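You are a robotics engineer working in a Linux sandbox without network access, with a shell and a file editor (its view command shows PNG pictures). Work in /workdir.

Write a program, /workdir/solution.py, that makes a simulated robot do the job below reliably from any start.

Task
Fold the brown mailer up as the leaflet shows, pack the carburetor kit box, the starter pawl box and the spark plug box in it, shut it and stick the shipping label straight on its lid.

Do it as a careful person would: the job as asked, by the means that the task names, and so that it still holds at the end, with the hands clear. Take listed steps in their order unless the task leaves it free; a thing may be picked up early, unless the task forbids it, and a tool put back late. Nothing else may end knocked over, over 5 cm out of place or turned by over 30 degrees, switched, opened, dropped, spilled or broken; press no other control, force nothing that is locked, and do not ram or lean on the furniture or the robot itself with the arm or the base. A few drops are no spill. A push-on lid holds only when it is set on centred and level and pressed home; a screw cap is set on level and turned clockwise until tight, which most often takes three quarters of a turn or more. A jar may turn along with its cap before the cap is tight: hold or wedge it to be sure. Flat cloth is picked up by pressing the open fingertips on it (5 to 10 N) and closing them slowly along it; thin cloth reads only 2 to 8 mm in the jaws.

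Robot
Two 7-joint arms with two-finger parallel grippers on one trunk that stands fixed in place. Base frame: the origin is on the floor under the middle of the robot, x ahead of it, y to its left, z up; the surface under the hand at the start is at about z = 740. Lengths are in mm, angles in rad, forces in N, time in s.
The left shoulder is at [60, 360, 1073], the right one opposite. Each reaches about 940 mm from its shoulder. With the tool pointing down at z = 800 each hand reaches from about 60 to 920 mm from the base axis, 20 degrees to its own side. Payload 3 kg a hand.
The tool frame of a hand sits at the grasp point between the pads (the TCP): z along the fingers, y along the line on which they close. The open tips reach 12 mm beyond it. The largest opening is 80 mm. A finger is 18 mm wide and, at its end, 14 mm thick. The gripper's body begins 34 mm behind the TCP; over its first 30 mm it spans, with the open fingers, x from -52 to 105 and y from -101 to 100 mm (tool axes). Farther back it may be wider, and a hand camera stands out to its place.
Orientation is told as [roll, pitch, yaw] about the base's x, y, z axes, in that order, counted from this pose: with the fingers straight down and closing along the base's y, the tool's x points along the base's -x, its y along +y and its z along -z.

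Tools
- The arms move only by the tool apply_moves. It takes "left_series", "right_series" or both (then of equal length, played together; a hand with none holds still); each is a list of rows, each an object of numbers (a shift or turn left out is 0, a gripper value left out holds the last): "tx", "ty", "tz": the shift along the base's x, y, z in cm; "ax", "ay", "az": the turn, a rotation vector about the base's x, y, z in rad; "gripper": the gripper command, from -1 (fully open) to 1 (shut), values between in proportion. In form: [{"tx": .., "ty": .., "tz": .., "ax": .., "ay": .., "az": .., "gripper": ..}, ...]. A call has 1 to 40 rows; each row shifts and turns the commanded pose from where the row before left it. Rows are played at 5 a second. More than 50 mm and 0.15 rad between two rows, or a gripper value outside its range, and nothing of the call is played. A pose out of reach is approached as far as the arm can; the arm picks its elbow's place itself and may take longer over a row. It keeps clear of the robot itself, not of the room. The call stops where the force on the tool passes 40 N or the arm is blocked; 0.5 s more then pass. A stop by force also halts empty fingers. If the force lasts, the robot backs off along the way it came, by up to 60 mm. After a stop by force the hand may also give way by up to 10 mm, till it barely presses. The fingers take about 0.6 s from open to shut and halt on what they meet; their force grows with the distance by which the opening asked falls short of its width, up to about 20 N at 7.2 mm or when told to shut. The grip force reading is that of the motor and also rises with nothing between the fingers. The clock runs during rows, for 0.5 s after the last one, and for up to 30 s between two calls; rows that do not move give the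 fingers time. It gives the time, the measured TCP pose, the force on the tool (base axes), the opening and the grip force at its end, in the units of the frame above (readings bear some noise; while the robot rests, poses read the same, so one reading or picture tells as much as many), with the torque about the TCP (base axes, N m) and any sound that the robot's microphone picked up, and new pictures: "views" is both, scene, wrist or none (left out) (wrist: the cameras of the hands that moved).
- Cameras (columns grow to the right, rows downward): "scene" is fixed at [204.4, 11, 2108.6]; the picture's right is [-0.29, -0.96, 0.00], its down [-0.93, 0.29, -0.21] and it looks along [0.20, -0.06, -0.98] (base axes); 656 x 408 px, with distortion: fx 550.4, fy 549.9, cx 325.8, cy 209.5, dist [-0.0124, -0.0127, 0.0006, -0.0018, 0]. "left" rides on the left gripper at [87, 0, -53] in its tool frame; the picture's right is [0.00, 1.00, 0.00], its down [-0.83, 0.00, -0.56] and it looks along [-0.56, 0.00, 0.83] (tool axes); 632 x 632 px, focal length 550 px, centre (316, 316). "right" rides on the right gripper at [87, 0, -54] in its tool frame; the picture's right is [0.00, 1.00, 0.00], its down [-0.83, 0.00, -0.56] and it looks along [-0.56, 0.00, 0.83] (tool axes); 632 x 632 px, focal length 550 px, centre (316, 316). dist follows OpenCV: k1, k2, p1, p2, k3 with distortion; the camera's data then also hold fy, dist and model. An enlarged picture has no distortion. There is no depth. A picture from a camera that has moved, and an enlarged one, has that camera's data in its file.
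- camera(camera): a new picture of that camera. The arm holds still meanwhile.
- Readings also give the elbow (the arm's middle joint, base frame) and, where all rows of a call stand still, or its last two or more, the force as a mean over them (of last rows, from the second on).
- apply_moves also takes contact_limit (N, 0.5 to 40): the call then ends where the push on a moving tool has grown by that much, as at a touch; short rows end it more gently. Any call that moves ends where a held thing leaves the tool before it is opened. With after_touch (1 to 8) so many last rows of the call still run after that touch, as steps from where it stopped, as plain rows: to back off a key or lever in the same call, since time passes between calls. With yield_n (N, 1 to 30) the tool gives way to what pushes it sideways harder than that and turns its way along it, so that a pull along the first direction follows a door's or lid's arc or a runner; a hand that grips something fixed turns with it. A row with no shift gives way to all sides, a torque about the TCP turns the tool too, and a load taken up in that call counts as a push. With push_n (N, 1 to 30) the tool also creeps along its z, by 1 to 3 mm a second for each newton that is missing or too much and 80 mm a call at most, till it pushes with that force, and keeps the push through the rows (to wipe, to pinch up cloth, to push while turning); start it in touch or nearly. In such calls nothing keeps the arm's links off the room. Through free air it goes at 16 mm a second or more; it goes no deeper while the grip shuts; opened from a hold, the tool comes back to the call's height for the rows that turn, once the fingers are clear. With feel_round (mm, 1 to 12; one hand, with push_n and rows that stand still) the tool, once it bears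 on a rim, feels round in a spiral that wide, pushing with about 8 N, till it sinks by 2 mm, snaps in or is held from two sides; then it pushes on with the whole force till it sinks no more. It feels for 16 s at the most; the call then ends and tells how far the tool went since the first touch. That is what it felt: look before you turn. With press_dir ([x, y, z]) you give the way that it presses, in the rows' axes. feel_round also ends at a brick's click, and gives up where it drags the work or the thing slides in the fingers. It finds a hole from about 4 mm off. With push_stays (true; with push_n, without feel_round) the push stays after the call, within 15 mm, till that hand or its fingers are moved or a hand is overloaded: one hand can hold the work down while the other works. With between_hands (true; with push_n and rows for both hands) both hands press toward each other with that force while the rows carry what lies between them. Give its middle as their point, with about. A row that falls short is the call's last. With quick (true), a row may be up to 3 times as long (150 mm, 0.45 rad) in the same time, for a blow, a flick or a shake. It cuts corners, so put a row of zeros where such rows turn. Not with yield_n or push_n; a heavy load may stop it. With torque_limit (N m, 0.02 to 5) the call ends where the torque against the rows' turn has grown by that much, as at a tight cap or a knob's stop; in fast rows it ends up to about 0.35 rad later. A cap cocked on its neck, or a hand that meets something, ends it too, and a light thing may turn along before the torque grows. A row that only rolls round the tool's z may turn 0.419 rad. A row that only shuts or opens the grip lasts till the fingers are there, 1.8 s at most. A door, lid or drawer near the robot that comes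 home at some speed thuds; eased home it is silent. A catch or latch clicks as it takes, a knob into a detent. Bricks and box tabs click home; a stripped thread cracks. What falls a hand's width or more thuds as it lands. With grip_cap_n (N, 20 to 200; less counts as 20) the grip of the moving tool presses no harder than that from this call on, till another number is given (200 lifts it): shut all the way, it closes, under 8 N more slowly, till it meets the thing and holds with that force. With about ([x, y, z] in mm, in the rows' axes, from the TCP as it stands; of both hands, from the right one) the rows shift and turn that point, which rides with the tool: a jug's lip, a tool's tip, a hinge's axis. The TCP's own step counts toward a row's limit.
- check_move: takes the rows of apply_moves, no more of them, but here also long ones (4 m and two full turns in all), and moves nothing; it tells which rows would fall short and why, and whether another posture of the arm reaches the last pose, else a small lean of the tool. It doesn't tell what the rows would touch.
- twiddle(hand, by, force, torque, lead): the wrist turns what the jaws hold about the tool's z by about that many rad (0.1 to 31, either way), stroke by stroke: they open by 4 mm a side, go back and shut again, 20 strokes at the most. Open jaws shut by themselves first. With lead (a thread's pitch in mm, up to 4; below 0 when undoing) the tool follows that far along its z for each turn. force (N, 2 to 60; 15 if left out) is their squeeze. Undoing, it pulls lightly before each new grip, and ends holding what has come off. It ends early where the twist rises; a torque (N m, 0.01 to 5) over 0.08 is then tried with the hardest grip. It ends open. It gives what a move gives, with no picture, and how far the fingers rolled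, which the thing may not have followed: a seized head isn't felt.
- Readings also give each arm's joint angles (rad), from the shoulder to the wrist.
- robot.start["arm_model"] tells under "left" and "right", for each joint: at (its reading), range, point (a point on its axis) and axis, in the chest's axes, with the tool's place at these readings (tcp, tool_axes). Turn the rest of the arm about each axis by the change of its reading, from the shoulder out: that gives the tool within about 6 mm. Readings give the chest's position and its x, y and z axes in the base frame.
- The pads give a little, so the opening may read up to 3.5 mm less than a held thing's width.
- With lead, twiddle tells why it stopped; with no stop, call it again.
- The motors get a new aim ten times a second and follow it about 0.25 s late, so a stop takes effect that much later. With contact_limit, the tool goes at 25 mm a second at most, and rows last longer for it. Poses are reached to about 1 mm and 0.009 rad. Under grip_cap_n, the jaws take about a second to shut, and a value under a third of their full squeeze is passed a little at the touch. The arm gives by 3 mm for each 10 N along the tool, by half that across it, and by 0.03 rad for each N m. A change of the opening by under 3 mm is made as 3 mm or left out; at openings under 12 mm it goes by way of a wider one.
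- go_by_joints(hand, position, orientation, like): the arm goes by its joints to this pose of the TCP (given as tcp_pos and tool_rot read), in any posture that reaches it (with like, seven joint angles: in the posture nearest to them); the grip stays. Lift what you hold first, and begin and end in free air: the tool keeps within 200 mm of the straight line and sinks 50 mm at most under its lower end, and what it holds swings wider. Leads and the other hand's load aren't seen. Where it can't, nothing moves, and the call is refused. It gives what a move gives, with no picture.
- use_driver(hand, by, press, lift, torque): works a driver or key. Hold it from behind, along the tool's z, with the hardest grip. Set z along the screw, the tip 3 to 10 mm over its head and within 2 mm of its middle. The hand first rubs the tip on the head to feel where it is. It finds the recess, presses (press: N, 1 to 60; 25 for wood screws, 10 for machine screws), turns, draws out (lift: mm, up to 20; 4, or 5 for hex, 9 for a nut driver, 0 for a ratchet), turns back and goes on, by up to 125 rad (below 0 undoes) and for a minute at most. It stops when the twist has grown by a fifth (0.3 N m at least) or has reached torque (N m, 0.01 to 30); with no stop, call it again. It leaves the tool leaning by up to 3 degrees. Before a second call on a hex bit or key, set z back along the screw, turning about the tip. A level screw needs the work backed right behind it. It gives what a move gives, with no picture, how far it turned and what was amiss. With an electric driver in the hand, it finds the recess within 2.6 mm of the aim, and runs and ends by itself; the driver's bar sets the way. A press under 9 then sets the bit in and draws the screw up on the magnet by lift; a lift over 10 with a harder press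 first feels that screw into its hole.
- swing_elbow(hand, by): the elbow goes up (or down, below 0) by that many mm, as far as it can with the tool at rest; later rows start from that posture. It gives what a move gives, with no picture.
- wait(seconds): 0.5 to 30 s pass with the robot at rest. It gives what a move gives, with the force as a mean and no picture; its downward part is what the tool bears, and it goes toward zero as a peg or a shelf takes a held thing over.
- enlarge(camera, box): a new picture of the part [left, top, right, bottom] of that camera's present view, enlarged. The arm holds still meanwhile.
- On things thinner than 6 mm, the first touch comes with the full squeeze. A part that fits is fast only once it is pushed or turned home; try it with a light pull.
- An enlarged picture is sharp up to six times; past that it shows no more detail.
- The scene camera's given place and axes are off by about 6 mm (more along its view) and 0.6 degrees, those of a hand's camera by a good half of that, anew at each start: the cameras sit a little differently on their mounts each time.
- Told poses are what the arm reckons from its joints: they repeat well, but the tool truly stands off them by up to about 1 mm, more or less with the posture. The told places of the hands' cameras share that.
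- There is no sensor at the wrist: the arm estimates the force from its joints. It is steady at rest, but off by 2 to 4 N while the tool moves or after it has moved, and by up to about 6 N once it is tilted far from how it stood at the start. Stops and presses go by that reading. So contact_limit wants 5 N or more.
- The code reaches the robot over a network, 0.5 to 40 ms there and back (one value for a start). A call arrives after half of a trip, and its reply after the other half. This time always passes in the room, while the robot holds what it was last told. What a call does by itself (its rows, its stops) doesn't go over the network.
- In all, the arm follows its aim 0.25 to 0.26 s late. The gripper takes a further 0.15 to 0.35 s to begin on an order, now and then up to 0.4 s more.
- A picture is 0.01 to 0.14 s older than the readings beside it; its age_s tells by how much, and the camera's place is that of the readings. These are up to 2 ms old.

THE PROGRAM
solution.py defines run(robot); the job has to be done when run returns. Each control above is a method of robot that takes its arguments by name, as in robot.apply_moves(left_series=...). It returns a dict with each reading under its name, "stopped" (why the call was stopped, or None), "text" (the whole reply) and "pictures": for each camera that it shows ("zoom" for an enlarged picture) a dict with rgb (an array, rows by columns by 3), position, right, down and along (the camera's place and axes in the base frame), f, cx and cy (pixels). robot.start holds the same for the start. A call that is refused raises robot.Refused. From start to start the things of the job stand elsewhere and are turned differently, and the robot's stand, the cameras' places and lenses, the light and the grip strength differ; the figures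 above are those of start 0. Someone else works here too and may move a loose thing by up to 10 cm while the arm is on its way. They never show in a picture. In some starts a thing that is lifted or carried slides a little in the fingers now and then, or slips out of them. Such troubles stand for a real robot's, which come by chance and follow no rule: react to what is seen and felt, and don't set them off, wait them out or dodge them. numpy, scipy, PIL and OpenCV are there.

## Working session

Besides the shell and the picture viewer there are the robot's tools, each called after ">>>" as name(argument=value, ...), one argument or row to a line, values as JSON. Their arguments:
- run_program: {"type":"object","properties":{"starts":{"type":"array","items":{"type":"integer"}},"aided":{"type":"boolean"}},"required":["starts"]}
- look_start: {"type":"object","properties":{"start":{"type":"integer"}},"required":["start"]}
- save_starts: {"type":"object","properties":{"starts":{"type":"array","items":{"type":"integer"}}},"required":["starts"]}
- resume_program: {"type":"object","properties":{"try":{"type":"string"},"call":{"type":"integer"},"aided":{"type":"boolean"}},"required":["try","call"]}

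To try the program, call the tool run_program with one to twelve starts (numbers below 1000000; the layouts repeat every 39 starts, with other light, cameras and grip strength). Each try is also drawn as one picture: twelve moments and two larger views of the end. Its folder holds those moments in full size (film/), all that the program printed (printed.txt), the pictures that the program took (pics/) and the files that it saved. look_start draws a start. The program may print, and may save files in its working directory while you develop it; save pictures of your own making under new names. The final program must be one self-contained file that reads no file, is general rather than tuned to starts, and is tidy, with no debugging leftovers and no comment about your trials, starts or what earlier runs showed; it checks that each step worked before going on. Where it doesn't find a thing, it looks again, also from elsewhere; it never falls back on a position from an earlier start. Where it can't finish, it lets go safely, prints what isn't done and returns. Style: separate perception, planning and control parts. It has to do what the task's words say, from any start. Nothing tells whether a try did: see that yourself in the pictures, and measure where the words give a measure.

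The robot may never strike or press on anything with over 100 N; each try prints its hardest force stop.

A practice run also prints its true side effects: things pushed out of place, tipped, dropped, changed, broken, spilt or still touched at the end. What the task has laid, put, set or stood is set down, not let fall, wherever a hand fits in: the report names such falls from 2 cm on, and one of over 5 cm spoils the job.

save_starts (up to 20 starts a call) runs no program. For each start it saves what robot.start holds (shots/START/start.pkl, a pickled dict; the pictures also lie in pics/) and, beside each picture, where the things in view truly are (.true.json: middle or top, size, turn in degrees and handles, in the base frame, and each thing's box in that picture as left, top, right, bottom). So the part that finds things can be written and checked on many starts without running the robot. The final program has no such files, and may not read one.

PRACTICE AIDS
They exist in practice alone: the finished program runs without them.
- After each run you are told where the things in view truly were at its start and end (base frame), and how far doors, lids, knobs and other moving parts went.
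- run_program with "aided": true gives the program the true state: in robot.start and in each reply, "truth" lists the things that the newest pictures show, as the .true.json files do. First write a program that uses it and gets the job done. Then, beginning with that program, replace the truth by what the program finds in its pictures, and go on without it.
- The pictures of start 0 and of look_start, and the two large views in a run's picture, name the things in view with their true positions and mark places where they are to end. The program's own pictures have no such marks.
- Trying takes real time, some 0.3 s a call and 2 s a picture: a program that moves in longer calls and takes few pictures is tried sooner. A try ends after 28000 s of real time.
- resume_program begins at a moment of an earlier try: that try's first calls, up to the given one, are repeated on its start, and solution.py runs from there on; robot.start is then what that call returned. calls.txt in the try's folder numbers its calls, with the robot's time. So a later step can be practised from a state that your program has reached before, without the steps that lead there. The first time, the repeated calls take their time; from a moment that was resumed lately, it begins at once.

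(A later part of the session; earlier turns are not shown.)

```bash
cd /workdir; cat src/10_geometry.py src/40_control.py
```

```text
"""Fold a roll-end mailer, pack three boxes in it, shut it and stick a label on its lid.

The file has five parts: geometry, perception, planning, control and the job itself.
Lengths are in mm, forces in N and angles in degrees (joint angles in rad).
"""
import contextlib
import functools
import itertools
import re
from typing import NamedTuple

import cv2
import numpy as np
from scipy.optimize import least_squares
from scipy.spatial.transform import Rotation


class Failed(Exception):
    """A step did not come out as it should."""


# ======================================================================================
# Geometry
# ======================================================================================

X, Y, Z = np.eye(3)
TABLE = 740.0                            # height of the table top
HANDS = ("left", "right")
SIDE = {"right": 1, "left": -1}
OTHER = {"left": "right", "right": "left"}
TIP = 12.2                               # the fingertips lie this far beyond the TCP
FINGER = 13.3                            # thickness of a fingertip along the closing line
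FINGERS_DOWN = np.diag([-1.0, 1.0, -1.0])


def vec(*values):
    return np.array(values, float)


def sin(angle):
    return np.sin(np.radians(angle))


def cos(angle):
    return np.cos(np.radians(angle))


def bearing(x, y):
    return np.degrees(np.arctan2(y, x))


def wrap(angle, middle=0.0, period=360.0):
    """The equivalent of an angle that lies nearest to `middle`."""
    return (angle - middle + period / 2) % period - period / 2 + middle


def unit(vector):
    return np.asarray(vector, float) / np.linalg.norm(vector)


def rotation(axis, angle):
    x, y, z = unit(axis)
    cross = np.array([[0, -z, y], [z, 0, -x], [-y, x, 0]])
    return np.eye(3) + sin(angle) * cross + (1 - cos(angle)) * cross @ cross


def tilt_matrix(lean):
    """The turn that tips an upright thing by |lean| degrees toward the direction of `lean`."""
    return Rotation.from_rotvec(np.radians(vec(-lean[1], lean[0], 0))).as_matrix()


def rectangle(left, right, near, far):
    return np.array([(left, near), (right, near), (right, far), (left, far)], float)


class Pose(NamedTuple):
    """A hand: its TCP, its turn about the vertical, its lean and its opening."""

    p: np.ndarray
    yaw: float
    lean: np.ndarray
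    width: float

    @classmethod
    def from_axes(cls, hand, p, axes, width):
        up = -axes[:, 2]
        level = np.hypot(*up[:2])
        lean = up[:2] / max(level, 1e-9) * bearing(up[2], level)
        upright = tilt_matrix(lean).T @ axes @ FINGERS_DOWN
        return cls(np.array(p, float), wrap(bearing(*upright[:2, 0]), 90 * SIDE[hand]), lean, width)

    @property
    def axes(self):
        return tilt_matrix(self.lean) @ rotation(Z, self.yaw) @ FINGERS_DOWN

    def __add__(self, shift):
        return self._replace(p=self.p + shift)

    def grip(self, width):
        return self._replace(width=width)

    def drawn_back(self, distance):
        return self + -distance * self.axes[:, 2]

    def toward(self, goal, share):
        return Pose(self.p + (goal.p - self.p) * share, self.yaw + (goal.yaw - self.yaw) * share,
                    self.lean + (goal.lean - self.lean) * share, goal.width)


class Frame:
    """Level axes of a thing: u to its right, v to its back, z up.

    The frame `of` the left hand mirrors u, so that one plan serves both hands.
    """

    def __init__(self, origin, yaw, side=1, height=TABLE):
        self.origin = vec(origin[0], origin[1], height)
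        self.yaw, self.side = yaw, side
        self.axes = rotation(Z, yaw) * vec(side, 1, 1)

    def of(self, hand):
        return Frame(self.origin, self.yaw, SIDE[hand], self.origin[2])

    @property
    def hand(self):
        return "right" if self.side > 0 else "left"

    def moved(self, u, v=0.0):
        return Frame(self.point(u, v), self.yaw, self.side, self.origin[2])

    def point(self, u, v, z=0.0):
        return self.origin + self.way(u, v, z)

    def way(self, u, v, z=0.0):
        return self.axes @ vec(u, v, z)

    def local(self, points):
        return (points - self.origin) @ self.axes

    def outline(self, corners):
        return np.asarray(corners, float) @ self.axes[:2, :2].T + self.origin[:2]

    def pose(self, u, v, z, turn=0, lean=(0, 0), width=0, at=(0, 0, TIP)):
        """The pose that has the tool's point `at` at (u, v, z).

        The camera is before the fingers (-v) at turn 0, outside them at 90 and behind them at 180.
        """
        pose = Pose(self.point(u, v, z), self.yaw + 90 + self.side * turn, self.way(*lean)[:2], width)
        return pose + -pose.axes @ (vec(*at) * vec(1, self.side, 1))

    def aimed(self, place, along, closing, width, at=(0, 0, TIP)):
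        """The pose that has `at` at `place`, with given ways of the fingers and the closing line."""
        z = unit(self.way(*along))
        y = self.way(*closing) * self.side
        y = unit(y - z * (y @ z))
        axes = np.c_[np.cross(y, z), y, z]
        p = self.point(*place) - axes @ (vec(*at) * vec(1, self.side, 1))
        return Pose.from_axes(self.hand, p, axes, width)


class Panel(NamedTuple):
    """A stiff part of the flat blank, hinged to its parent."""

    parent: str
    pivot: tuple
    axis: tuple
    outline: np.ndarray


CARD = 2.8                               # thickness of the board
WALL_CREASE = 61.7                       # the front and back creases, from the middle
SIDE_CREASE = 99.0
EAR_CREASE = 95.3
WING_CREASE = 87.5
WALL = 64.8                              # height of the walls, crease to crease
LID = 119.0
FLAP = 58.5
RIM = 67.0                               # height of the folded box


def blank_panels():
    flap = [(82.3, 245.5), (82.3, 284), (76.4, 298), (62.3, 304)]
    panels = {
        "base": Panel("", (0, 0), (1, 0), rectangle(-99, 99, -61.7, 61.7)),
        "front wall": Panel("base", (0, -61.7), (-1, 0), rectangle(-95.3, 95.3, -126.3, -61.7)),
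        "back wall": Panel("base", (0, 61.7), (1, 0), rectangle(-95.3, 95.3, 61.7, 126.5)),
        "lid": Panel("back wall", (0, 126.5), (1, 0), rectangle(-87.5, 87.5, 126.5, 245.5)),
        "tuck flap": Panel("lid", (0, 245.5), (1, 0), np.r_[flap, np.array(flap[::-1]) * (-1, 1)]),
    }
    ear = np.array([(95.3, 64.5), (152, 64.5), (152, 108), (128, 122), (95.3, 124)])
    wing = [(87.5, 129.5), (101, 133), (115, 142), (127, 155), (142.3, 180), (142.3, 219), (87.5, 239)]
    inner = [(170.5, -58.5), (232.3, -55.7), (235, -44), (235, 44), (232.3, 55.7), (170.5, 58.5)]
    for hand, side in SIDE.items():
        for name, parent, crease, outline in (
                ("front ear", "front wall", 95.3, ear * (1, -1)),
                ("back ear", "back wall", 95.3, ear),
                ("outer wall", "base", 99, rectangle(99, 164, -62.8, 62.8)),
                ("wall top", f"{hand} outer wall", 164, rectangle(164, 170.5, -60, 60)),
                ("inner wall", f"{hand} wall top", 170.5, inner),
                ("lid wing", "lid", 87.5, wing)):
            panels[f"{hand} {name}"] = Panel(parent, (side * crease, 0), (0, -side),
                                             np.array(outline) * (side, 1))
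    return panels


PANELS = blank_panels()
CREASES = tuple(PANELS)[1:]


class Mailer(NamedTuple):
    """Where the mailer is and how far each crease is folded."""

    x: float
    y: float
    yaw: float
    folds: dict

    @classmethod
    def flat(cls, x, y, yaw):
        return cls(x, y, yaw, dict.fromkeys(CREASES, 0.0))

    @property
    def frame(self):
        return Frame((self.x, self.y), self.yaw)

    def folded(self, folds):
        return self._replace(folds={**self.folds, **folds})

    def placements(self):
        """For each panel, the turn and shift that take it from the flat blank to the base frame."""
        placed = {"base": (rotation(Z, self.yaw), vec(self.x, self.y, TABLE + CARD / 2))}
        for name in CREASES:
            panel = PANELS[name]
            turn, shift = placed[panel.parent]
            folded = turn @ rotation((*panel.axis, 0), self.folds[name])
            placed[name] = (folded, shift + (turn - folded)[:, :2] @ panel.pivot)
        return placed

    def polygons(self):
        return {name: PANELS[name].outline @ turn[:, :2].T + shift
                for name, (turn, shift) in self.placements().items()}

    @property
    def corners(self):
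        return np.concatenate(list(self.polygons().values()))

    @property
    def outline(self):
        return cv2.convexHull(self.corners[:, :2].astype(np.float32))[:, 0]


BOX_SIZES = {"carburetor kit box": (75, 50, 17),
             "starter pawl box": (60, 42, 17),
             "spark plug box": (88, 24, 22)}


class Box(NamedTuple):
    """A small box: its middle, the way of its length, its size as it lies, and what it lies on."""

    x: float
    y: float
    yaw: float
    size: tuple
    floor: float = TABLE

    def shifted(self, shift):
        return self._replace(x=self.x + shift[0], y=self.y + shift[1])

    @property
    def outline(self):
        length, width = self.size[0] / 2, self.size[1] / 2
        return Frame((self.x, self.y), self.yaw).outline(rectangle(-length, length, -width, width))

    @property
    def corners(self):
        return np.array([(*corner, self.floor + z) for corner in self.outline for z in (0, self.size[2])])


LABEL = rectangle(-38, 38, -50, 50)      # in the label's own frame
FEEDER = rectangle(-60, 60, -28, 92)
FEEDER_TOP = 815.0


class Kinematics:
    """One arm's joints, from the model that the robot gives."""

    def __init__(self, model, hand, chest):
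        self.side = SIDE[hand]
        self.zero = np.array(model["at"])
        self.low, self.high = np.array(model["range"]).T
        self.low[1] = 0                  # the shoulder is kept on one side of its singular posture
        self.points = np.array(model["point"]) + chest
        self.joint_axes = [unit(axis) for axis in model["axis"]]
        self.tcp = np.array(model["tcp"]) + chest
        self.tool_axes = Rotation.from_matrix(np.array(model["tool_axes"]).T).as_matrix()

    def forward(self, joints):
        """The TCP, the tool's axes, and a point and the axis of each joint."""
        turn, shift, points, axes = np.eye(3), np.zeros(3), [], []
        for point, axis, angle in zip(self.points, self.joint_axes, np.degrees(joints - self.zero)):
            points.append(turn @ point + shift)
            axes.append(turn @ axis)
            turn = turn @ rotation(axis, angle)
            shift = points[-1] - turn @ point
        return turn @ self.tcp + shift, turn @ self.tool_axes, np.array(points), np.array(axes)

    def swivel(self, joints):
        """How far the elbow is swung outward from straight up."""
        points = self.forward(joints)[2]
        line, elbow = unit(points[4] - points[0]), points[3] - points[0]
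        up = unit(Z - line * line[2])
        return bearing(elbow @ up, elbow @ np.cross(line, up) * self.side)

    def room(self, joints):
        """The least distance of a joint from its limits, the elbow's bend aside."""
        return np.delete(np.minimum(joints - self.low, self.high - joints), 3).min()

    def ease(self, joints, pose):
        """The room of these joint angles, less what they miss the pose by."""
        return (min(self.room(joints), 1.5 * (self.high[3] - joints[3]))
                - 20 * np.linalg.norm(self._linearised(joints, pose)[1]))

    def _linearised(self, joints, pose):
        tcp, tool, points, axes = self.forward(joints)
        error = np.r_[(pose.p - tcp) / 300, Rotation.from_matrix(pose.axes @ tool.T).as_rotvec()]
        return np.r_[np.cross(axes, tcp - points).T / 300, axes.T], error

    def reach(self, joints, pose, rounds=4):
        """The joint angles near the given ones that put the tool at the pose."""
        for _ in range(rounds):
            jacobian, error = self._linearised(joints, pose)
            change = jacobian.T @ np.linalg.solve(jacobian @ jacobian.T + 1e-3 * np.eye(6), error)
            joints = joints + change / max(1, abs(change).max() / 0.4)
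        return joints

    def posture(self, pose, swivel):
        """Joint angles for a pose, with the elbow as near to `swivel` as the joints' ranges allow."""
        azimuth = np.arctan2(360 + pose.p[1] * self.side, pose.p[0] - 60)
        guess = vec(azimuth - 1, 0.75, 0.9, 2.4, -1.2, 0.65, azimuth + 0.8 - np.radians(pose.yaw * self.side))
        joints = self.reach(guess, pose, 14)
        for _ in range(40):
            free = np.linalg.svd(self._linearised(joints, pose)[0])[2][-1]
            now = self.swivel(joints)
            step = np.clip((swivel - now) / (self.swivel(joints + free * 0.01) - now) * 0.01, -0.08, 0.08)
            if self.room(joints + step * free) < 0.25:
                if self.room(joints) >= 0.25:
                    break
                step = np.sign(self.room(joints + free * 0.01) - self.room(joints)) * (
                    0.08 if self.room(joints) < 0.15 else 0.03)
            joints = self.reach(joints + step * free, pose, 1)
            if abs(step) < 0.005:
                break
        return self.reach(joints, pose, 2)

    def route(self, start, goal, poses):
        """Few (pose, joint angles) stops between which joint motion stays close to the poses.

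        None if the arm would have to flip over on the way.
        """
        if len(poses) == 2:
            return [(poses[1], goal)] if abs(goal - start).max() < 0.85 else None
        postures = np.linspace(start, goal, len(poses))
        passed = np.array([self.forward(joints)[0] for joints in postures])
        gaps = np.linalg.norm(passed[:, None] - [pose.p for pose in poses], axis=2)
        strays = np.maximum(gaps.min(0), gaps.min(1))[1:-1]
        if strays.max() < 14:
            return [(poses[-1], goal)]
        stop = 1 + np.argmax(strays)
        middle = self.reach(postures[stop], poses[stop], 10)
        first, second = self.route(start, middle, poses[:stop + 1]), self.route(middle, goal, poses[stop:])
        return first and second and first + second


def slack(hand, pose):
    """How much farther the arm could stretch at this pose."""
    along = pose.axes[:, 2]
    flange = pose.p - 207 * along - vec(60, -360 * SIDE[hand], 1073)
    axial = flange @ along
    return 719 - np.hypot(axial, np.linalg.norm(flange - axial * along) - 88)


# ======================================================================================
# Control
# ======================================================================================

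DOWNWARD = {"press_dir": [0, 0, -1]}


class Blocked(Failed):
    """A hand has run into something."""


class Arms:
    """Moves the hands through poses and keeps the newest readings."""

    def __init__(self, robot):
        self.robot = robot
        self.readings = dict(robot.start)
        chest = vec(*robot.start["chest position"])
        self.kinematics = {hand: Kinematics(robot.start["arm_model"][hand], hand, chest) for hand in HANDS}
        self.aim = {hand: self.pose(hand) for hand in HANDS}
        self.clicks = 0                  # how often a click has been heard
        self.trail = []                  # the rows played since a hand was last in free air

    def call(self, control, **arguments):
        reply = getattr(self.robot, control)(**arguments)
        self.readings.update(reply)
        self.clicks += bool(re.search(r"^heard.*click", reply["text"], re.MULTILINE))
        return reply

    def pose(self, hand):
        axes = Rotation.from_euler("xyz", self.readings[f"{hand}_tool_rot"]).as_matrix() @ FINGERS_DOWN
        return Pose.from_axes(hand, self.readings[f"{hand}_tcp_pos"], axes, self.width(hand))

    def width(self, hand):
        return self.readings[f"{hand}_grip_width"]

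    def force(self, hand):
        return vec(*self.readings[f"{hand}_wrist_force"])

    def joints(self, hand):
        return vec(*self.readings[f"{hand}_joint angles"])

    def wait(self, seconds):
        self.call("wait", seconds=seconds)

    def resume_from_measured(self, hand):
        self.aim[hand] = self.pose(hand).grip(self.aim[hand].width)

    def _rows(self, paths, step, turn):
        """The poses of each hand, row by row, beginning with the present ones."""
        rows = {hand: [self.aim[hand]] for hand in paths}
        for index in range(max(map(len, paths.values()))):
            legs = {hand: (rows[hand][-1], path[min(index, len(path) - 1)]) for hand, path in paths.items()}
            count = max(1, *(int(np.ceil(share - 1e-6)) for start, end in legs.values() for share in (
                np.linalg.norm(end.p - start.p) / step,
                np.linalg.norm([end.yaw - start.yaw, *(end.lean - start.lean)]) / turn)))
            for hand, (start, end) in legs.items():
                rows[hand] += [start.toward(end, (row + 1) / count) for row in range(count)]
        return rows

    @staticmethod
    def _series(poses):
        return [dict(zip(("tx", "ty", "tz", "ax", "ay", "az", "gripper"), map(float, (
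            *(end.p - start.p) / 10, *Rotation.from_matrix(end.axes @ start.axes.T).as_rotvec(),
            np.clip(1 - end.width / 40, -1, 1))))) for start, end in zip(poses, poses[1:])]

    def move(self, paths, step=40, turn=8, carrying=False, **options):
        """Play a list of poses for each given hand; returns whether `contact_limit` ended it early."""
        rows = self._rows(paths, step, turn)
        while min(map(len, rows.values())) > 1:
            played = {hand: poses[:41] for hand, poses in rows.items()}
            reply = self.call("apply_moves", **{f"{hand}_series": self._series(poses)
                                                for hand, poses in played.items()}, **options)
            stop, short = reply["stopped"] or "", "out of reach" in reply["text"]
            row = re.search(r"row (\d+)", stop)
            done = int(row[1]) if row else 40
            self.trail = [] if "push_n" in options else [
                *self.trail, {hand: poses[:done] for hand, poses in played.items()}]
            for hand, poses in played.items():
                self.aim[hand] = poses[min(done, len(poses) - 1)]
                if stop or short or "push_n" in options:
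                    self.resume_from_measured(hand)
            if "left the tool" in stop:
                if carrying:
                    raise Failed("the fingers have lost their hold")
                rows = self._rows({hand: poses[done:] for hand, poses in rows.items()}, step, turn)
            elif stop and "contact_limit" in options:
                return True
            elif stop or short and any(np.linalg.norm(self.aim[hand].p - played[hand][-1].p) > 12 for hand in rows):
                raise Blocked(stop or "a pose is out of reach")
            else:
                rows = {hand: poses[40:] for hand, poses in rows.items()}
        return False

    def forget_trail(self):
        self.trail = []

    def retrace(self):
        """Go back the way the hands came."""
        for rows in self.trail[::-1]:
            self.move({hand: poses[::-1] for hand, poses in rows.items()})

    def go(self, hand, *poses, **options):
        return self.move({hand: poses}, **options)

    def grip(self, hand, width, rows=4, **options):
        return self.go(hand, *[self.aim[hand].grip(width)] * rows, **options)

    def lift(self, hand, height):
        self.go(hand, self.aim[hand] + 12 * Z, self.aim[hand] + height * Z, step=30)
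        self.resume_from_measured(hand)
        self.forget_trail()

    def bear(self, hand, force, *poses, **options):
        """Press straight down along the poses, or where the hand is."""
        self.go(hand, *poses or [self.aim[hand]] * 8, push_n=force, **DOWNWARD, **options)

    def hold_down(self, hand, force, rows=12):
        """Press straight down from close above, and keep pressing while the other hand works."""
        self.bear(hand, force, *[self.aim[hand]] * rows, push_stays=True)
        self.bear(hand, force, *[self.aim[hand] + self.force(hand) * vec(0.35, 0.35, 0)] * 4, push_stays=True)
        if self.force(hand)[2] < force / 2:
            raise Failed(f"the {hand} hand finds nothing to press on")

    def _by_joints(self, hand, pose, joints, halvings=2):
        """Go to a posture, in shorter legs if it is refused; returns whether the hand got there."""
        angles = Rotation.from_matrix(pose.axes @ FINGERS_DOWN).as_euler("xyz")
        try:
            reply = self.call("go_by_joints", hand=hand, position=pose.p.tolist(),
                              orientation=angles.tolist(), like=joints.tolist())
        except self.robot.Refused:
            arm, middle = self.kinematics[hand], (self.joints(hand) + joints) / 2
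            halfway = Pose.from_axes(hand, *arm.forward(middle)[:2], pose.width)
            halfway += max(min(self.aim[hand].p[2], pose.p[2]) - halfway.p[2], 0) * Z
            return (halvings > 0 and abs(middle - joints).max() > 0.2
                    and self._by_joints(hand, halfway, arm.reach(middle, halfway), halvings - 1)
                    and self._by_joints(hand, pose, joints, halvings - 1))
        self.aim[hand], self.trail = pose.grip(self.aim[hand].width), []
        if reply["stopped"]:
            self.resume_from_measured(hand)
            raise Failed(reply["stopped"])
        return True

    def unfold(self, hand, pose, swivel=45):
        """Go from any posture to a pose high in free air, with the elbow out."""
        joints = self.kinematics[hand].posture(pose, swivel)
        for share in (0.5, 1.0):
            if self._by_joints(hand, pose, joints):
                break
            self.go(hand, self.aim[hand].toward(pose, share))
        else:
            self._by_joints(hand, pose, joints)

    def travel(self, hand, *path, swivel=45, ready_for=None):
        """Go through free air along the poses, into a posture that suits the last one or `ready_for`."""
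        if abs(path[-1].width - self.aim[hand].width) > 0.5:
            self.grip(hand, path[-1].width, 1)
        poses = [self.aim[hand]]
        for end in path:
            start = poses[-1]
            count = int(max(6, np.linalg.norm(end.p - start.p) / 15, abs(end.yaw - start.yaw) / 6))
            poses += [start.toward(end, (index + 1) / count) for index in range(count)]
        arm = self.kinematics[hand]
        goal = arm.reach(arm.posture(ready_for or path[-1], swivel), path[-1])
        stops = arm.route(self.joints(hand), goal, poses)
        if stops is None:
            self.go(hand, self.aim[hand] + 40 * Z)
            stops = [(pose + 90 * Z, arm.reach(goal, pose + 90 * Z, 10)) for pose in path] + [(path[-1], goal)]
        for pose, joints in stops:
            if not self._by_joints(hand, pose, joints):
                self.go(hand, pose.grip(self.aim[hand].width))
```

```bash
cd /workdir; cat src/30_planning.py
```

```text
# ======================================================================================
# Planning
# ======================================================================================

TABLE_FRAME = Frame((0, 0), -90)         # the mailer is worked on with its front toward the robot
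FREE_DEPTH = 465                         # the blank keeps to this much of the table
LEAFLET_DEPTH = 522                      # the leaflet stands behind this much of it
MIDDLE = vec(0, 60)                      # the flat blank's centre of weight
FOOTPRINT_CELL = 4.0


def rest_pose(hand):
    return TABLE_FRAME.of(hand).pose(390, 510, 230, 90, width=80)


def viewing_pose(hand, target, turn, height=260):
    """A pose within easy reach from which the hand's camera sees the table round a point."""
    ahead = 0.67 * (height + 66) - 100
    pose = Frame(target, -90).of(hand).pose(20 + ahead * sin(turn), -ahead * cos(turn), height, turn, width=80)
    outward = np.clip(-SIDE[hand] * pose.p[1], -40, 440)
    return pose._replace(p=vec(np.clip(pose.p[0], 420 + max(outward - 200, 0) / 3, 700),
                               -SIDE[hand] * outward, pose.p[2]))


def standby_pose(hand, mailer, width):
    """Beside the mailer and above the feeder, with the camera on the mailer."""
    outward = 250 - SIDE[hand] * mailer.y
    x = max(mailer.x, 60 + np.sqrt(max(430 ** 2 - (340 - outward) ** 2, 0)))
    return TABLE_FRAME.of(hand).pose(outward, x, 175, 90, (6, 0), width)


def leanest(hand, pose_at, lean):
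    """The pose for the greatest lean, up to the given one, that the arm can reach."""
    while lean > 0 and slack(hand, pose_at(lean)) < 14:
        lean = max(0, lean - 1)
    return pose_at(lean)


# ---- sliding the flat blank


def footprint_map():
    """The distance from the flat blank's outline, negative inside, on a grid round its middle."""
    mask = np.zeros((200, 200), np.uint8)
    for panel in PANELS.values():
        cv2.fillConvexPoly(mask, np.round((panel.outline - MIDDLE) / FOOTPRINT_CELL + 100).astype(np.int32), 1)
    outside, inside = (cv2.distanceTransform(image, cv2.DIST_L2, 5) for image in (1 - mask, mask))
    return (outside - inside).T * FOOTPRINT_CELL


FOOTPRINT = footprint_map()
BLANK_HULL = cv2.convexHull(np.concatenate([panel.outline for panel in PANELS.values()])
                            .astype(np.float32))[:, 0] - MIDDLE


def place_of(mailer):
    """A place of the blank is the x and y of its middle, and its yaw."""
    return vec(*mailer.frame.point(*MIDDLE)[:2], mailer.yaw)


def blank_at(place):
    return Mailer.flat(*Frame(place, place[2]).point(*-MIDDLE)[:2], wrap(place[2], -90))


def carried(places, points):
    """Points given from the blank's middle, in the base frame for each place."""
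    c, s = cos(places[..., 2:]), sin(places[..., 2:])
    u, v = points.T
    return places[..., :1] + c * u - s * v, places[..., 1:2] + s * u + c * v


def footprint_distance(u, v):
    return FOOTPRINT[tuple(np.clip(axis / FOOTPRINT_CELL + 100.5, 0, 199).astype(int) for axis in (u, v))]


def clearance(places, outline):
    """The gap between the flat blank at each place and a small outline on the table."""
    points = np.concatenate([np.linspace(start, end, 4, endpoint=False)
                             for start, end in zip(outline, np.roll(outline, -1, 0))])
    c, s = cos(places[..., 2:]), sin(places[..., 2:])
    x, y = points[:, 0] - places[..., :1], points[:, 1] - places[..., 1:2]
    return footprint_distance(c * x + s * y, c * y - s * x).min(-1)


def polygon_distance(x, y, outline):
    """A lower bound of the distance of points from a convex outline; negative inside."""
    gaps = []
    for start, end in zip(outline, np.roll(outline, -1, 0)):
        normal = unit((end - start)[::-1] * (1, -1))
        normal *= np.sign(normal @ (start - outline.mean(0)))
        gaps.append((x - start[0]) * normal[0] + (y - start[1]) * normal[1])
    return np.max(gaps, 0)


def panel_depth(points):
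    """How far points, given from the blank's middle, lie within their panels."""
    return -np.min([polygon_distance(*(points + MIDDLE).T, panel.outline) for panel in PANELS.values()], 0)


def outline_gap(one, other):
    """A lower bound of the gap between two convex outlines; negative where they overlap."""
    def rim(outline):
        return np.linspace(outline, np.roll(outline, -1, 0), 8, endpoint=False).reshape(-1, 2).T

    return min(polygon_distance(*rim(one), other).min(), polygon_distance(*rim(other), one).min())


class WorkPlaces(NamedTuple):
    """The mailer's x and y for the front wall, for the back wall, for the sides, and from the packing on."""

    front: tuple
    back: tuple
    sides: tuple
    packing: tuple

    @property
    def swept(self):
        stops = [place_of(Mailer.flat(*place, -90)) for place in self[:3]]
        return np.r_[np.linspace(*stops[:2], 3), np.linspace(*stops[1:], 6)]

    def gap(self, box):
        """How far a box is from where the mailer will go, and from the room that the left hand needs."""
        room = (Frame(self.back, -90).outline(rectangle(-225, 0, 255, 305)),
                Frame(self.packing, -90).outline(rectangle(-215, 215, -110, 260)))
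        return min(clearance(self.swept, box.outline).min(), *(outline_gap(box.outline, area) for area in room))


def plan_work_places(edge, feeder, present_y):
    """The front wall has to overhang the table, and the right hand needs room beside the feeder."""
    back = np.clip(430, edge + 60, edge + 100)
    least_y = max(np.clip(present_y, -50, 0), np.interp(back, (430, 520), (-50, 60)))
    packing_y = np.interp(edge, (370, 450), (-40, 40))
    options = []
    for y, farther, aside in itertools.product(np.arange(least_y, least_y + 240, 20), range(0, 161, 20), (0, 30, 60)):
        x = back + farther
        cramped = 360 - np.hypot(x - 145, 234 - abs(y + aside))
        places = WorkPlaces((edge + 100, y), (back, y), (x, y + aside),
                            (min(x, max(edge + 70, 440)), np.clip(packing_y, y + aside - 110, y + aside)))
        options.append((y + aside + farther / 3 + 10 * max(cramped, 0) + 10 * max(x - 520, 0), places))
    for _, places in sorted(options):
        room = [Frame(places.sides, -90).outline(area)
                for area in (rectangle(0, 326, -110, 150), rectangle(0, 405, -22, 22))]
        if min(clearance(places.swept, feeder).min(), *(outline_gap(area, feeder) for area in room)) > 14:
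            return places
    raise Failed("there is no room to work beside the label feeder")


def boxes_in_the_way(paths, work, boxes):
    """For each box and each path, whether it would be run into, there or later on."""
    return np.array([(clearance(paths, box.outline).min(-1) < 14) | (work.gap(box) < 22) for box in boxes])


def plan_slide(start, work, edge, feeder, boxes):
    """Places that take the blank to the table's edge, round the feeder and round most boxes."""
    goal = place_of(Mailer.flat(*work.front, -90))
    shortest = wrap(goal[2] - start[2])
    turns = [shortest] + [shortest - 360 * np.sign(shortest)] * int(abs(shortest) > 110)
    shares = [(0, 1), (0, 0), (1, 1), (0, 0.5), (0.5, 1), (0.5, 0.5)]
    stations = [(start[:2] + goal[:2]) / 2, start[:2],
                *itertools.product(np.arange(edge + 60, edge + 320, 25), np.arange(-240, 280, 25))]
    corners = np.array([[start, (*station, start[2] + turn * early), (*station, start[2] + turn * late),
                         (*goal[:2], start[2] + turn)]
                        for turn in turns for early, late in shares for station in stations])

    def sampled(corners, counts):
        return np.concatenate([np.linspace(corners[..., leg, :], corners[..., leg + 1, :], count + 1, axis=-2)[..., 1:, :]
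                               for leg, count in enumerate(counts)], -2)

    paths = sampled(corners, (8, 4 + int(max(map(abs, turns)) / 14), 8))
    reach, present = carried(paths, BLANK_HULL)[0], carried(start, BLANK_HULL)[0]
    trespass = np.max([min(16, clearance(start, feeder) - 2) - clearance(paths, feeder),
                       reach.max(-1) - max(edge + FREE_DEPTH, present.max() + 3),
                       min(180, present.min() - 3) - reach.min(-1),
                       min(edge + 50, start[0] - 3) - paths[..., 0]], 0).max(-1)
    legs = np.linalg.norm(np.diff(corners, axis=1) * (1, 1, 2.5), axis=2)
    best = np.argmin(legs.sum(1) + 100 * np.maximum(trespass, 0) + 300 * boxes_in_the_way(paths, work, boxes).sum(0))
    return np.r_[[start], sampled(corners[best], np.ceil(legs[best] / 12).astype(int))]


@functools.cache
def stroke_grasps():
    """Pairs of points well within panels of the blank, each with the way from its first to its second."""
    grasps = [(vec(u, v) + np.outer((-half, half), (cos(angle), sin(angle))), angle)
              for u, v, half, angle in itertools.product(range(-60, 61, 15), range(-60, 61, 15), (115, 130),
                                                         range(0, 360, 15))]
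    depths = panel_depth(np.concatenate([points for points, _ in grasps])).reshape(-1, 2).min(1)
    return list(itertools.compress(grasps, depths > 19))


def plan_stroke(path, edge, feeder):
    """Two points of the blank to press on, and for how many places of the path they serve."""
    best = (-1, -np.inf, None)
    for points, angle in stroke_grasps():
        skew = wrap(path[:, 2] + angle + 90)
        x, y = carried(path, points)
        hand = np.array([(0, -100), (0, -50), (0, 0), (0, 50), (0, 100), (55, 0), (105, 0)])
        right = carried(np.c_[x[:, 1], y[:, 1], skew - 90], hand)
        fits = ((abs(skew) < 46) & (x.min(1) > max(edge + 18, 300)) & (x.max(1) < min(edge + 400, 790))
                & (y[:, 0] > -130) & (y[:, 1] < 130) & (polygon_distance(*right, feeder).min(1) > 34))
        count = int(np.argmin(np.r_[fits, False]))
        merit = -np.linalg.norm(points.mean(0)) - abs(skew[:max(count, 1)]).max()
        if (count, merit) > best[:2]:
            best = (count, merit, (points, angle))
    return best[0], best[2]


def pressing_poses(place, grasp, height):
    """Both hands on their points of the blank."""
    points, angle = grasp
    yaw = wrap(place[2] + angle, -90)
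    return {hand: Frame((x, y), yaw).of(hand).pose(0, 0, height, 90)
            for hand, x, y in zip(HANDS, *carried(place, points))}


# ---- the small boxes

GRIP_DEPTH = 12.5
GRIP_PLAY = 16                           # the fingers come down this much wider than a box
HAND_OUTLINE = np.array([(-52, -17), (-20, -102), (20, -102), (108, -20), (108, 20), (20, 102), (-20, 102), (-52, 17)])


def plan_parking(box, others, path, work, edge):
    """The nearest free spot for a box, out of the way; None if there is none."""
    spots = [box._replace(x=x, y=y) for x in np.arange(edge + 70, min(edge + 390, 790), 20)
             for y in np.arange(160, 561, 20) if np.hypot(x - 60, y - 360) > 380]
    for spot in sorted(spots, key=lambda spot: np.hypot(spot.x - box.x, spot.y - box.y)):
        if (all(outline_gap(spot.outline, other.outline) > 40 for other in others)
                and min(clearance(path, spot.outline).min(), work.gap(spot)) > 38):
            return spot
    return None


def box_grasp(hand, box, above, opening, lean=None):
    """The fingers round the top of a box, `above` higher and `opening` wider than it.

    Unless `lean` is given, the hand leans toward its shoulder no more than the arm's reach asks for.
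    """
    if lean is None:
        return leanest(hand, lambda upright: box_grasp(hand, box, above, opening, 20 - upright), 20)
    shoulder = vec(60, -360 * SIDE[hand], box.floor)
    facing = bearing(box.x - shoulder[0], box.y - shoulder[1]) + 15 * SIDE[hand]
    frame = Frame((box.x, box.y), wrap(box.yaw, facing, 180) - 90, height=box.floor)
    inward = unit(frame.local(shoulder)[:2])
    return frame.pose(0, 0, box.size[2] - GRIP_DEPTH + above, 0, inward * lean, box.size[1] + opening)


def overreach(hand, box, edge):
    """How much nearer a box must be for the upright hand to get round it, clear of the leaflet."""
    return max(box.x + 102 * abs(sin(box.yaw)) + 20 * abs(cos(box.yaw)) - edge - LEAFLET_DEPTH,
               4 - slack(hand, box_grasp(hand, box, 0, 0, lean=0)))


def crowding(hand, box, others, mailer):
    """How much room the fingers lack among other boxes, or the hand beside the folded mailer."""
    span, pose = (box.size[1] + GRIP_PLAY) / 2 + FINGER, box_grasp(hand, box, 0, 0, lean=0)
    fingers = Frame((box.x, box.y), box.yaw).outline(rectangle(-9, 9, -span, span))
    gaps = [outline_gap(fingers, other.outline) for other in others]
    if mailer.folds["front wall"] > 20:
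        gaps.append(outline_gap(pose.p[:2] + HAND_OUTLINE @ pose.axes[:2, :2].T, mailer.outline))
    return 2 - min(gaps, default=99)


def drawing_pose(hand, box, way):
    """The edge of the shut fingertips on top of a box, with the hand leaning the way it will draw it."""
    heading = bearing(*way[:2])
    frame = Frame((box.x, box.y), wrap(heading, 40 * SIDE[hand], 180) - 90, height=box.floor)
    ahead = np.sign(frame.way(0, 1) @ way)
    return frame.pose(0, -4 * ahead, box.size[2], 0, (0, 20 * ahead), 0, (-9 * ahead, 0, TIP))


def plan_drawing(hand, box, others, mailer, edge):
    """The shift that lets the hand get round a box."""
    outlines = [thing.outline for thing in (mailer, *others)]

    def gaps(shift):
        return np.minimum([outline_gap(box.shifted(shift).outline, outline) for outline in outlines], 12)

    def cost(shift):
        spot, pose = box.shifted(shift), drawing_pose(hand, box, shift)
        lacks = (overreach(hand, spot, edge) + 15, crowding(hand, spot, others, mailer) + 12, edge + 50 - spot.x,
                 abs(spot.y) - max(560, abs(box.y)), 8 - slack(hand, pose),
                 pose.drawn_back(34).p[0] + 102 * abs(pose.axes[0, 1]) - edge - LEAFLET_DEPTH,
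                 3 * max((gaps(0 * X) - gaps(share * shift)).max() for share in (0.3, 1)))
        return np.linalg.norm(shift) + 10 * np.maximum(lacks, 0).sum()

    return min((rotation(Z, heading) @ X * distance
                for heading in range(0, 360, 30) for distance in (20, 35, 55, 80, 115)), key=cost)


def box_lookout(hand, box, edge):
    return box_grasp(hand, box._replace(yaw=0) if overreach(hand, box, edge) > 0 else box, 128, GRIP_PLAY)


def round_the_lid(hand, mailer, start, end):
    """The way from one pose to another that keeps to the side of the open mailer."""
    beside = -SIDE[hand] * max(265 - SIDE[hand] * mailer.y, *(-SIDE[hand] * pose.p[1] for pose in (start, end)))
    if max(start.p[0], end.p[0]) < mailer.x + 30:
        return [end]
    return [pose._replace(p=vec(max(pose.p[0], 440), beside, pose.p[2])) for pose in (start, end)] + [end]


# where the boxes go: across the mailer, lean of the hand, height of the fingertips
PACKING = {"carburetor kit box": (-40, 12, 16.5),
           "starter pawl box": (44, -12, 15.5),
           "spark plug box": (4, 0, 25.5)}


def packing_pose(frame, name, above, width):
    u, lean, height = PACKING[name]
    return frame.pose(u, 4, height + above, 0, (lean, 0), width)


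# ---- the front and back walls; `end` is -1 for the front one and 1 for the back one


def behind(frame, end, distance, height, lean, up=0, width=14):
    """Fingers side by side outside a wall, their leading edge (`up` from the tips) at a place."""
    return frame.pose(0, end * distance, height, 180, (0, end * lean), width, (-9 * end, 0, TIP - up))


def under_front_wall(frame, angle):
    """The free edge of the front wall rides on the sides of the fingers."""
    return behind(frame, -1, WALL_CREASE + 64.1 * cos(angle), 64.1 * sin(angle), np.interp(angle, (0, 18), (28, 33)),
                  np.interp(angle, (0, 52), (13, 9)))


def on_wall(frame, end, angle):
    """The fingertips push on the outside of a wall."""
    lean = np.interp(angle, (55, 120), (35, 44)) if end < 0 else np.interp(angle, (125, 145), (40, 38))
    off = CARD / 2 + max(0, 18 * sin(lean + angle - 180))
    return behind(frame, end, WALL_CREASE + 56 * cos(angle) + off * sin(angle),
                  CARD / 2 + 56 * sin(angle) - off * cos(angle), lean)


FAR_PINCH = 126                          # so far across, a hand takes the other half of the front wall


def wall_pinch(frame, width, roll=0, height=36):
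    """The fingers round the front wall; `roll` tips the mailer about its side crease under this hand."""
    return frame.pose(SIDE_CREASE - 33 * cos(roll) + height * sin(roll), -WALL_CREASE - height * sin(5),
                      33 * sin(roll) + height * cos(roll), 90, (17 + roll, -5), width)


def tipping_blank(frame, pinch, angle):
    """The right hand's pinch with the blank tipped onto its far right corner."""
    pivot, turn = frame.point(142, 219), rotation(frame.way(-0.55, 0.83), angle)
    return Pose.from_axes("right", pivot + turn @ (pinch.p - pivot), turn @ pinch.axes, pinch.width)


def scoop(frame, u, height):
    """The outer pad of the open left hand, slanted like a shovel, beside the tuck flap."""
    return frame.pose(u, 277, height, 180, (38, 0), 80, (0, 40, TIP))


def scoop_swing(frame, angle):
    """The pad carries the tuck flap round the back crease, and gets behind it on the way."""
    radius = np.interp(angle, (10, 55, 75, 105), (211, 213, 204, 199))
    u = np.interp(angle, (55, 80), (82, 62))
    sideways = np.interp(angle, (11, 25, 60, 90), (38, 48, 48, 25))
    return leanest("left", lambda away: frame.pose(
        u, WALL_CREASE + radius * cos(angle), CARD / 2 + radius * sin(angle), 180, (sideways, away), 80,
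        (-9, 40, TIP - np.interp(angle, (11, 25, 60, 90), (28, 25, 25, 12)))), np.interp(angle, (25, 60), (0, 32)))


def behind_flap(frame, angle):
    return leanest("left", lambda lean: behind(frame, 1, WALL_CREASE + 212 * cos(angle), 212 * sin(angle), lean), 35)


def way_behind_lid(frame, wall):
    """Down beside the tuck flap of the half-raised lid, and under it toward the back wall."""
    edge = WALL_CREASE + (WALL + LID + FLAP) * cos(wall)
    stops = ((10, 12, 128, 22), (84, 12, 115, 22), (84, 12, 32, 22), (20, 8, 30, 22), (0, -32, 30, 35))
    return [leanest("left", functools.partial(behind, frame.moved(aside), 1, edge + beyond, height), lean)
            for aside, beyond, height, lean in stops]


# ---- the ears


def on_ear(frame, end, wall, angle, gap=0):
    """A finger on the outside of an ear, for the angles of its wall and of the ear itself."""
    up, inward = vec(0, end * cos(wall), sin(wall)), vec(0, -end * sin(wall), cos(wall))
    along, outside = cos(angle) * X + sin(angle) * inward, sin(angle) * X - cos(angle) * inward
    touch = (vec(EAR_CREASE, end * WALL_CREASE, CARD / 2) + (34 - 38 * cos(wall) * sin(angle)) * up
             + np.interp(angle, (90, 130), (41, 47)) * along + (CARD / 2 + gap) * outside)
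    if end < 0:
        turn = np.interp(angle, (60, 150), (0, -18))
        half = FINGER * abs(sin(angle - turn)) + 9 * abs(cos(angle - turn))
        return frame.pose(*(touch + half * outside)[:2], 35, turn)
    lean, swing = np.interp(angle, (0, 30, 60, 100, 150), (30, 19, 11, 9, 14)), np.clip(angle, 0, 90)
    return frame.pose(*(touch - (touch[2] - 35) * np.radians(lean) * along)[:2], 35, 90 - swing,
                      lean * vec(cos(swing), -sin(swing)), 80, (np.interp(angle, (85, 100), (0, -9)), -40, TIP))


def strip_holder(frame, height):
    return frame.pose(185, 0, height, 90, (18, 0), 80)


def on_ear_top(frame, wall, above=0):
    """A fingertip on the top edge of a folded back ear, for the angle of the back wall."""
    return frame.pose(96.5, WALL_CREASE + 60.3 * cos(wall) - 33 * sin(wall) - 2,
                      CARD / 2 + 60.3 * sin(wall) + 33 * cos(wall) + above, 0, (0, -8), 80, (0, 46.6, TIP))


# ---- the side walls


def under_strip(frame, u, height):
    return frame.pose(u, 0, height, 0, (20, 0), 36, (0, 18 + FINGER, TIP - 16))


def on_side(frame, outer, top, inner, radius, lean, width=None, sink=0):
    """The inner finger on the inner wall, `radius` from its crease, for the strip's three angles.

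    Without a width, the other finger backs the outer wall.
    """
    def way(angle):
        return vec(cos(angle), sin(angle))

    slope = outer + top + inner
    crease = vec(SIDE_CREASE, CARD / 2) + 65 * way(outer) + 6.5 * way(outer + top)
    if slope < 90 - lean:
        touch, face, up = crease + 61.8 * way(slope), FINGER, 61.8 - radius
    else:
        touch, face, up = crease + radius * way(slope) + CARD / 2 * way(slope - 90), FINGER * (slope < 180 - lean), 0
    if width is None:
        width = (101.9 + touch[1] * cos(outer) - touch[0]) / cos(lean)
    return frame.pose(touch[0], 0, touch[1] - sink, 0, (lean, 0), width, (0, width / 2 + face, TIP - up))


# arguments of on_side
SIDE_RAISING = ((35, 8, 7, 46, 20, 36), (45, 13, 12, 46, 20, 36))
SIDE_CREASING = ((60, 15, 15, 44, 18, 36), (80, 20, 15, 42, 12, 36), (60, 13, 12, 44, 18, 36),
                 (40, 9, 9, 46, 20, 36), (32, 6, 6, 46, 20, 36))
SIDE_OVER_EARS = ((60, 20, 15, 44, 20, 42), (75, 30, 15, 42, 22, 49), (85, 44, 14, 40, 24, 49),
                  (88, 57, 15, 40, 24, 49), (89.5, 64, 16, 40, 24))
SIDE_DOWN = ((89.5, 80, 16, 40, 24), (89.5, 90, 26, 40, 19), (89.5, 94, 38, 40, 13), (89.5, 95, 52, 40, 6),
             (89.5, 94, 65, 41, 0))


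def squeezing(frame, height, width):
    """The hand leans inward, so that the closing finger lifts the inner wall's tabs over the base."""
    return frame.pose(107, 0, height, 0, (-14, 0), width, (0, -width / 2, TIP))


def round_side(frame, height, width):
    """The fingers round a doubled side wall."""
    return frame.pose(100.9 - max(width, 9.3) / 2, 0, height, width=width)


# ---- the lid


def lid_hands(mailer):
    """The hand that works the lid, which must not be cramped, and the one that holds the rim."""
    return HANDS if np.hypot(mailer.x - 60, mailer.y - 360) > 490 else HANDS[::-1]


class Lid:
    """The lid's hinge, its way up from there, its inward normal and its flap's crease."""

    def __init__(self, wall, slope):
        self.wall, self.slope = wall, slope
        self.hinge = vec(0, WALL_CREASE + WALL * cos(wall), CARD / 2 + WALL * sin(wall))
        self.up, self.inward = vec(0, cos(slope), sin(slope)), vec(0, -sin(slope), cos(slope))
        self.crease = self.hinge + LID * self.up

    @classmethod
    def of(cls, mailer):
        return cls(mailer.folds["back wall"], mailer.folds["back wall"] + mailer.folds["lid"])

    def at(self, slope):
        return Lid(self.wall, slope)


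def flap_pinch(frame, outward, lid, flap, radius, width):
    """The fingers round the tuck flap, `radius` from its crease, with the hand slanted `outward`."""
    way = vec(0, cos(lid.slope + flap), sin(lid.slope + flap))
    return frame.aimed(lid.crease + radius * way + 45 * X, -way * cos(outward) - X * sin(outward),
                       (0, -way[2], way[1]), width)


def on_wing(frame, lid, angle, back=0):
    """A finger on the outside of a lid wing."""
    def ways(angle):
        return cos(angle) * X + sin(angle) * lid.inward, sin(angle) * X - cos(angle) * lid.inward

    (along, outside), (hand_along, hand_outside) = ways(angle), ways(np.clip(angle, 0, 90))
    lean = np.interp(angle, (0, 90, 150), (18, 28, 52))
    fingers = -cos(lean) * lid.up - sin(lean) * hand_along
    touch = (lid.hinge + WING_CREASE * X + 72 * lid.up + np.interp(angle, (90, 130), (41, 46)) * along
             + CARD / 2 * outside)
    return frame.aimed(touch - back * fingers, fingers, -hand_outside, 30,
                       (np.interp(angle, (85, 100), (0, -9)), -15, TIP))


def rim_holder(frame, height):
    return frame.pose(96, -25, height, 90, (38, 0), 40, (-9, 0, TIP))


def peg(frame, lid, flap, loose=0, back=0):
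    """One fingertip on the tuck flap and one on the lid, which keeps the flap folded."""
    def pose(rake):
        spread = 180 - flap - rake
        way = vec(0, cos(lid.slope + flap), sin(lid.slope + flap))
        fingers = vec(0, cos(lid.slope + 180 - rake), sin(lid.slope + 180 - rake))
        width = 34 * sin(spread) + max(0, 34 * cos(spread)) * np.tan(np.radians(rake)) + 3.4 + loose
        touch = lid.crease + 34 * way + CARD / 2 * vec(0, way[2], -way[1]) + 15 * X
        touch -= (back + max(0, -FINGER * np.tan(np.radians(90 - spread)))) * fingers
        return frame.aimed(touch, fingers, (0, fingers[2], -fingers[1]), width, (0, width / 2, TIP))

    best = np.interp(lid.slope, (55, 90, 120, 160), (0, 18, 33, 38))
    return leanest(frame.hand, lambda spare: pose(best - 15 + spare), 15)


def on_lid(frame, v, height, lean=0):
    """The back fingertip on the lid."""
    return frame.pose(15, v, height, 90, (0, -lean), 56, (0, -28, TIP))


# ---- the label


NIP_REACH = 37                           # the held label's middle lies this far beyond the fingertips
LABEL_SAG = 12                           # and its far end hangs down this far
LABEL_SHOWN, LABEL_LAID = (-7, 125), (-35, 14)           # v and height of the fingertips over the lid


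class Nip(NamedTuple):
    """How the right hand holds the label: its lean to the free end, and its skew and offset in the pads' plane."""

    lean: float
    skew: float
    offset: tuple = (0, 0)

    def label_at(self, frame, v, height):
        """The middle and the axes of the label when it is nipped at a place in a frame."""
        axes = frame.axes @ rotation(X, self.lean - 90)
        return frame.point(0, v, height) + NIP_REACH * axes[:, 1], axes

    def pose(self, frame, v, height, width=0):
        """The pose that goes with `label_at`; the lower pad stays where it is as the hand opens."""
        tilt = rotation(X, self.lean - 90)
        return frame.aimed(vec(0, v, height) - tilt[:, :2] @ self.offset, tilt @ rotation(Z, self.skew) @ Y,
                           -tilt[:, 2], width, (0, width / 2, TIP))

    def slid(self, across, along, turn):
        """The nip after the label is seen to have slid in it."""
        beyond = vec(0, NIP_REACH)
        offset = rotation(Z, -turn)[:2, :2] @ (beyond + self.offset + (across, along)) - beyond
        return Nip(self.lean, self.skew - turn, offset)


def plan_nip(arm, label):
    """The way of holding the label that keeps the arm's joints well within their ranges."""
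    def merit(nip):
        joints = arm.posture(nip.pose(label, -40, -13), 45)
        raised = nip.pose(label, -20, 120)
        return (min(arm.ease(joints, nip.pose(label, -40, -13)), arm.ease(arm.reach(joints, raised), raised), 0.22)
                - abs(nip.lean - 45) / 200 - abs(nip.skew) / 250)

    return max((Nip(lean, skew) for lean in (45, 38) for skew in (0, -20, 20)), key=merit)


def label_place(mailer):
    """Where the leaflet shows the label on the lid."""
    return Frame(mailer.frame.point(20, 2), mailer.yaw, height=TABLE + RIM + 1)


def dabbing(place, v, height, lean=25):
    """The left fingertips side by side over the label, leaning away from the right hand."""
    return place.of("left").pose(0, v, height, 180, (0, lean), 28, (-9, 0, TIP))
```

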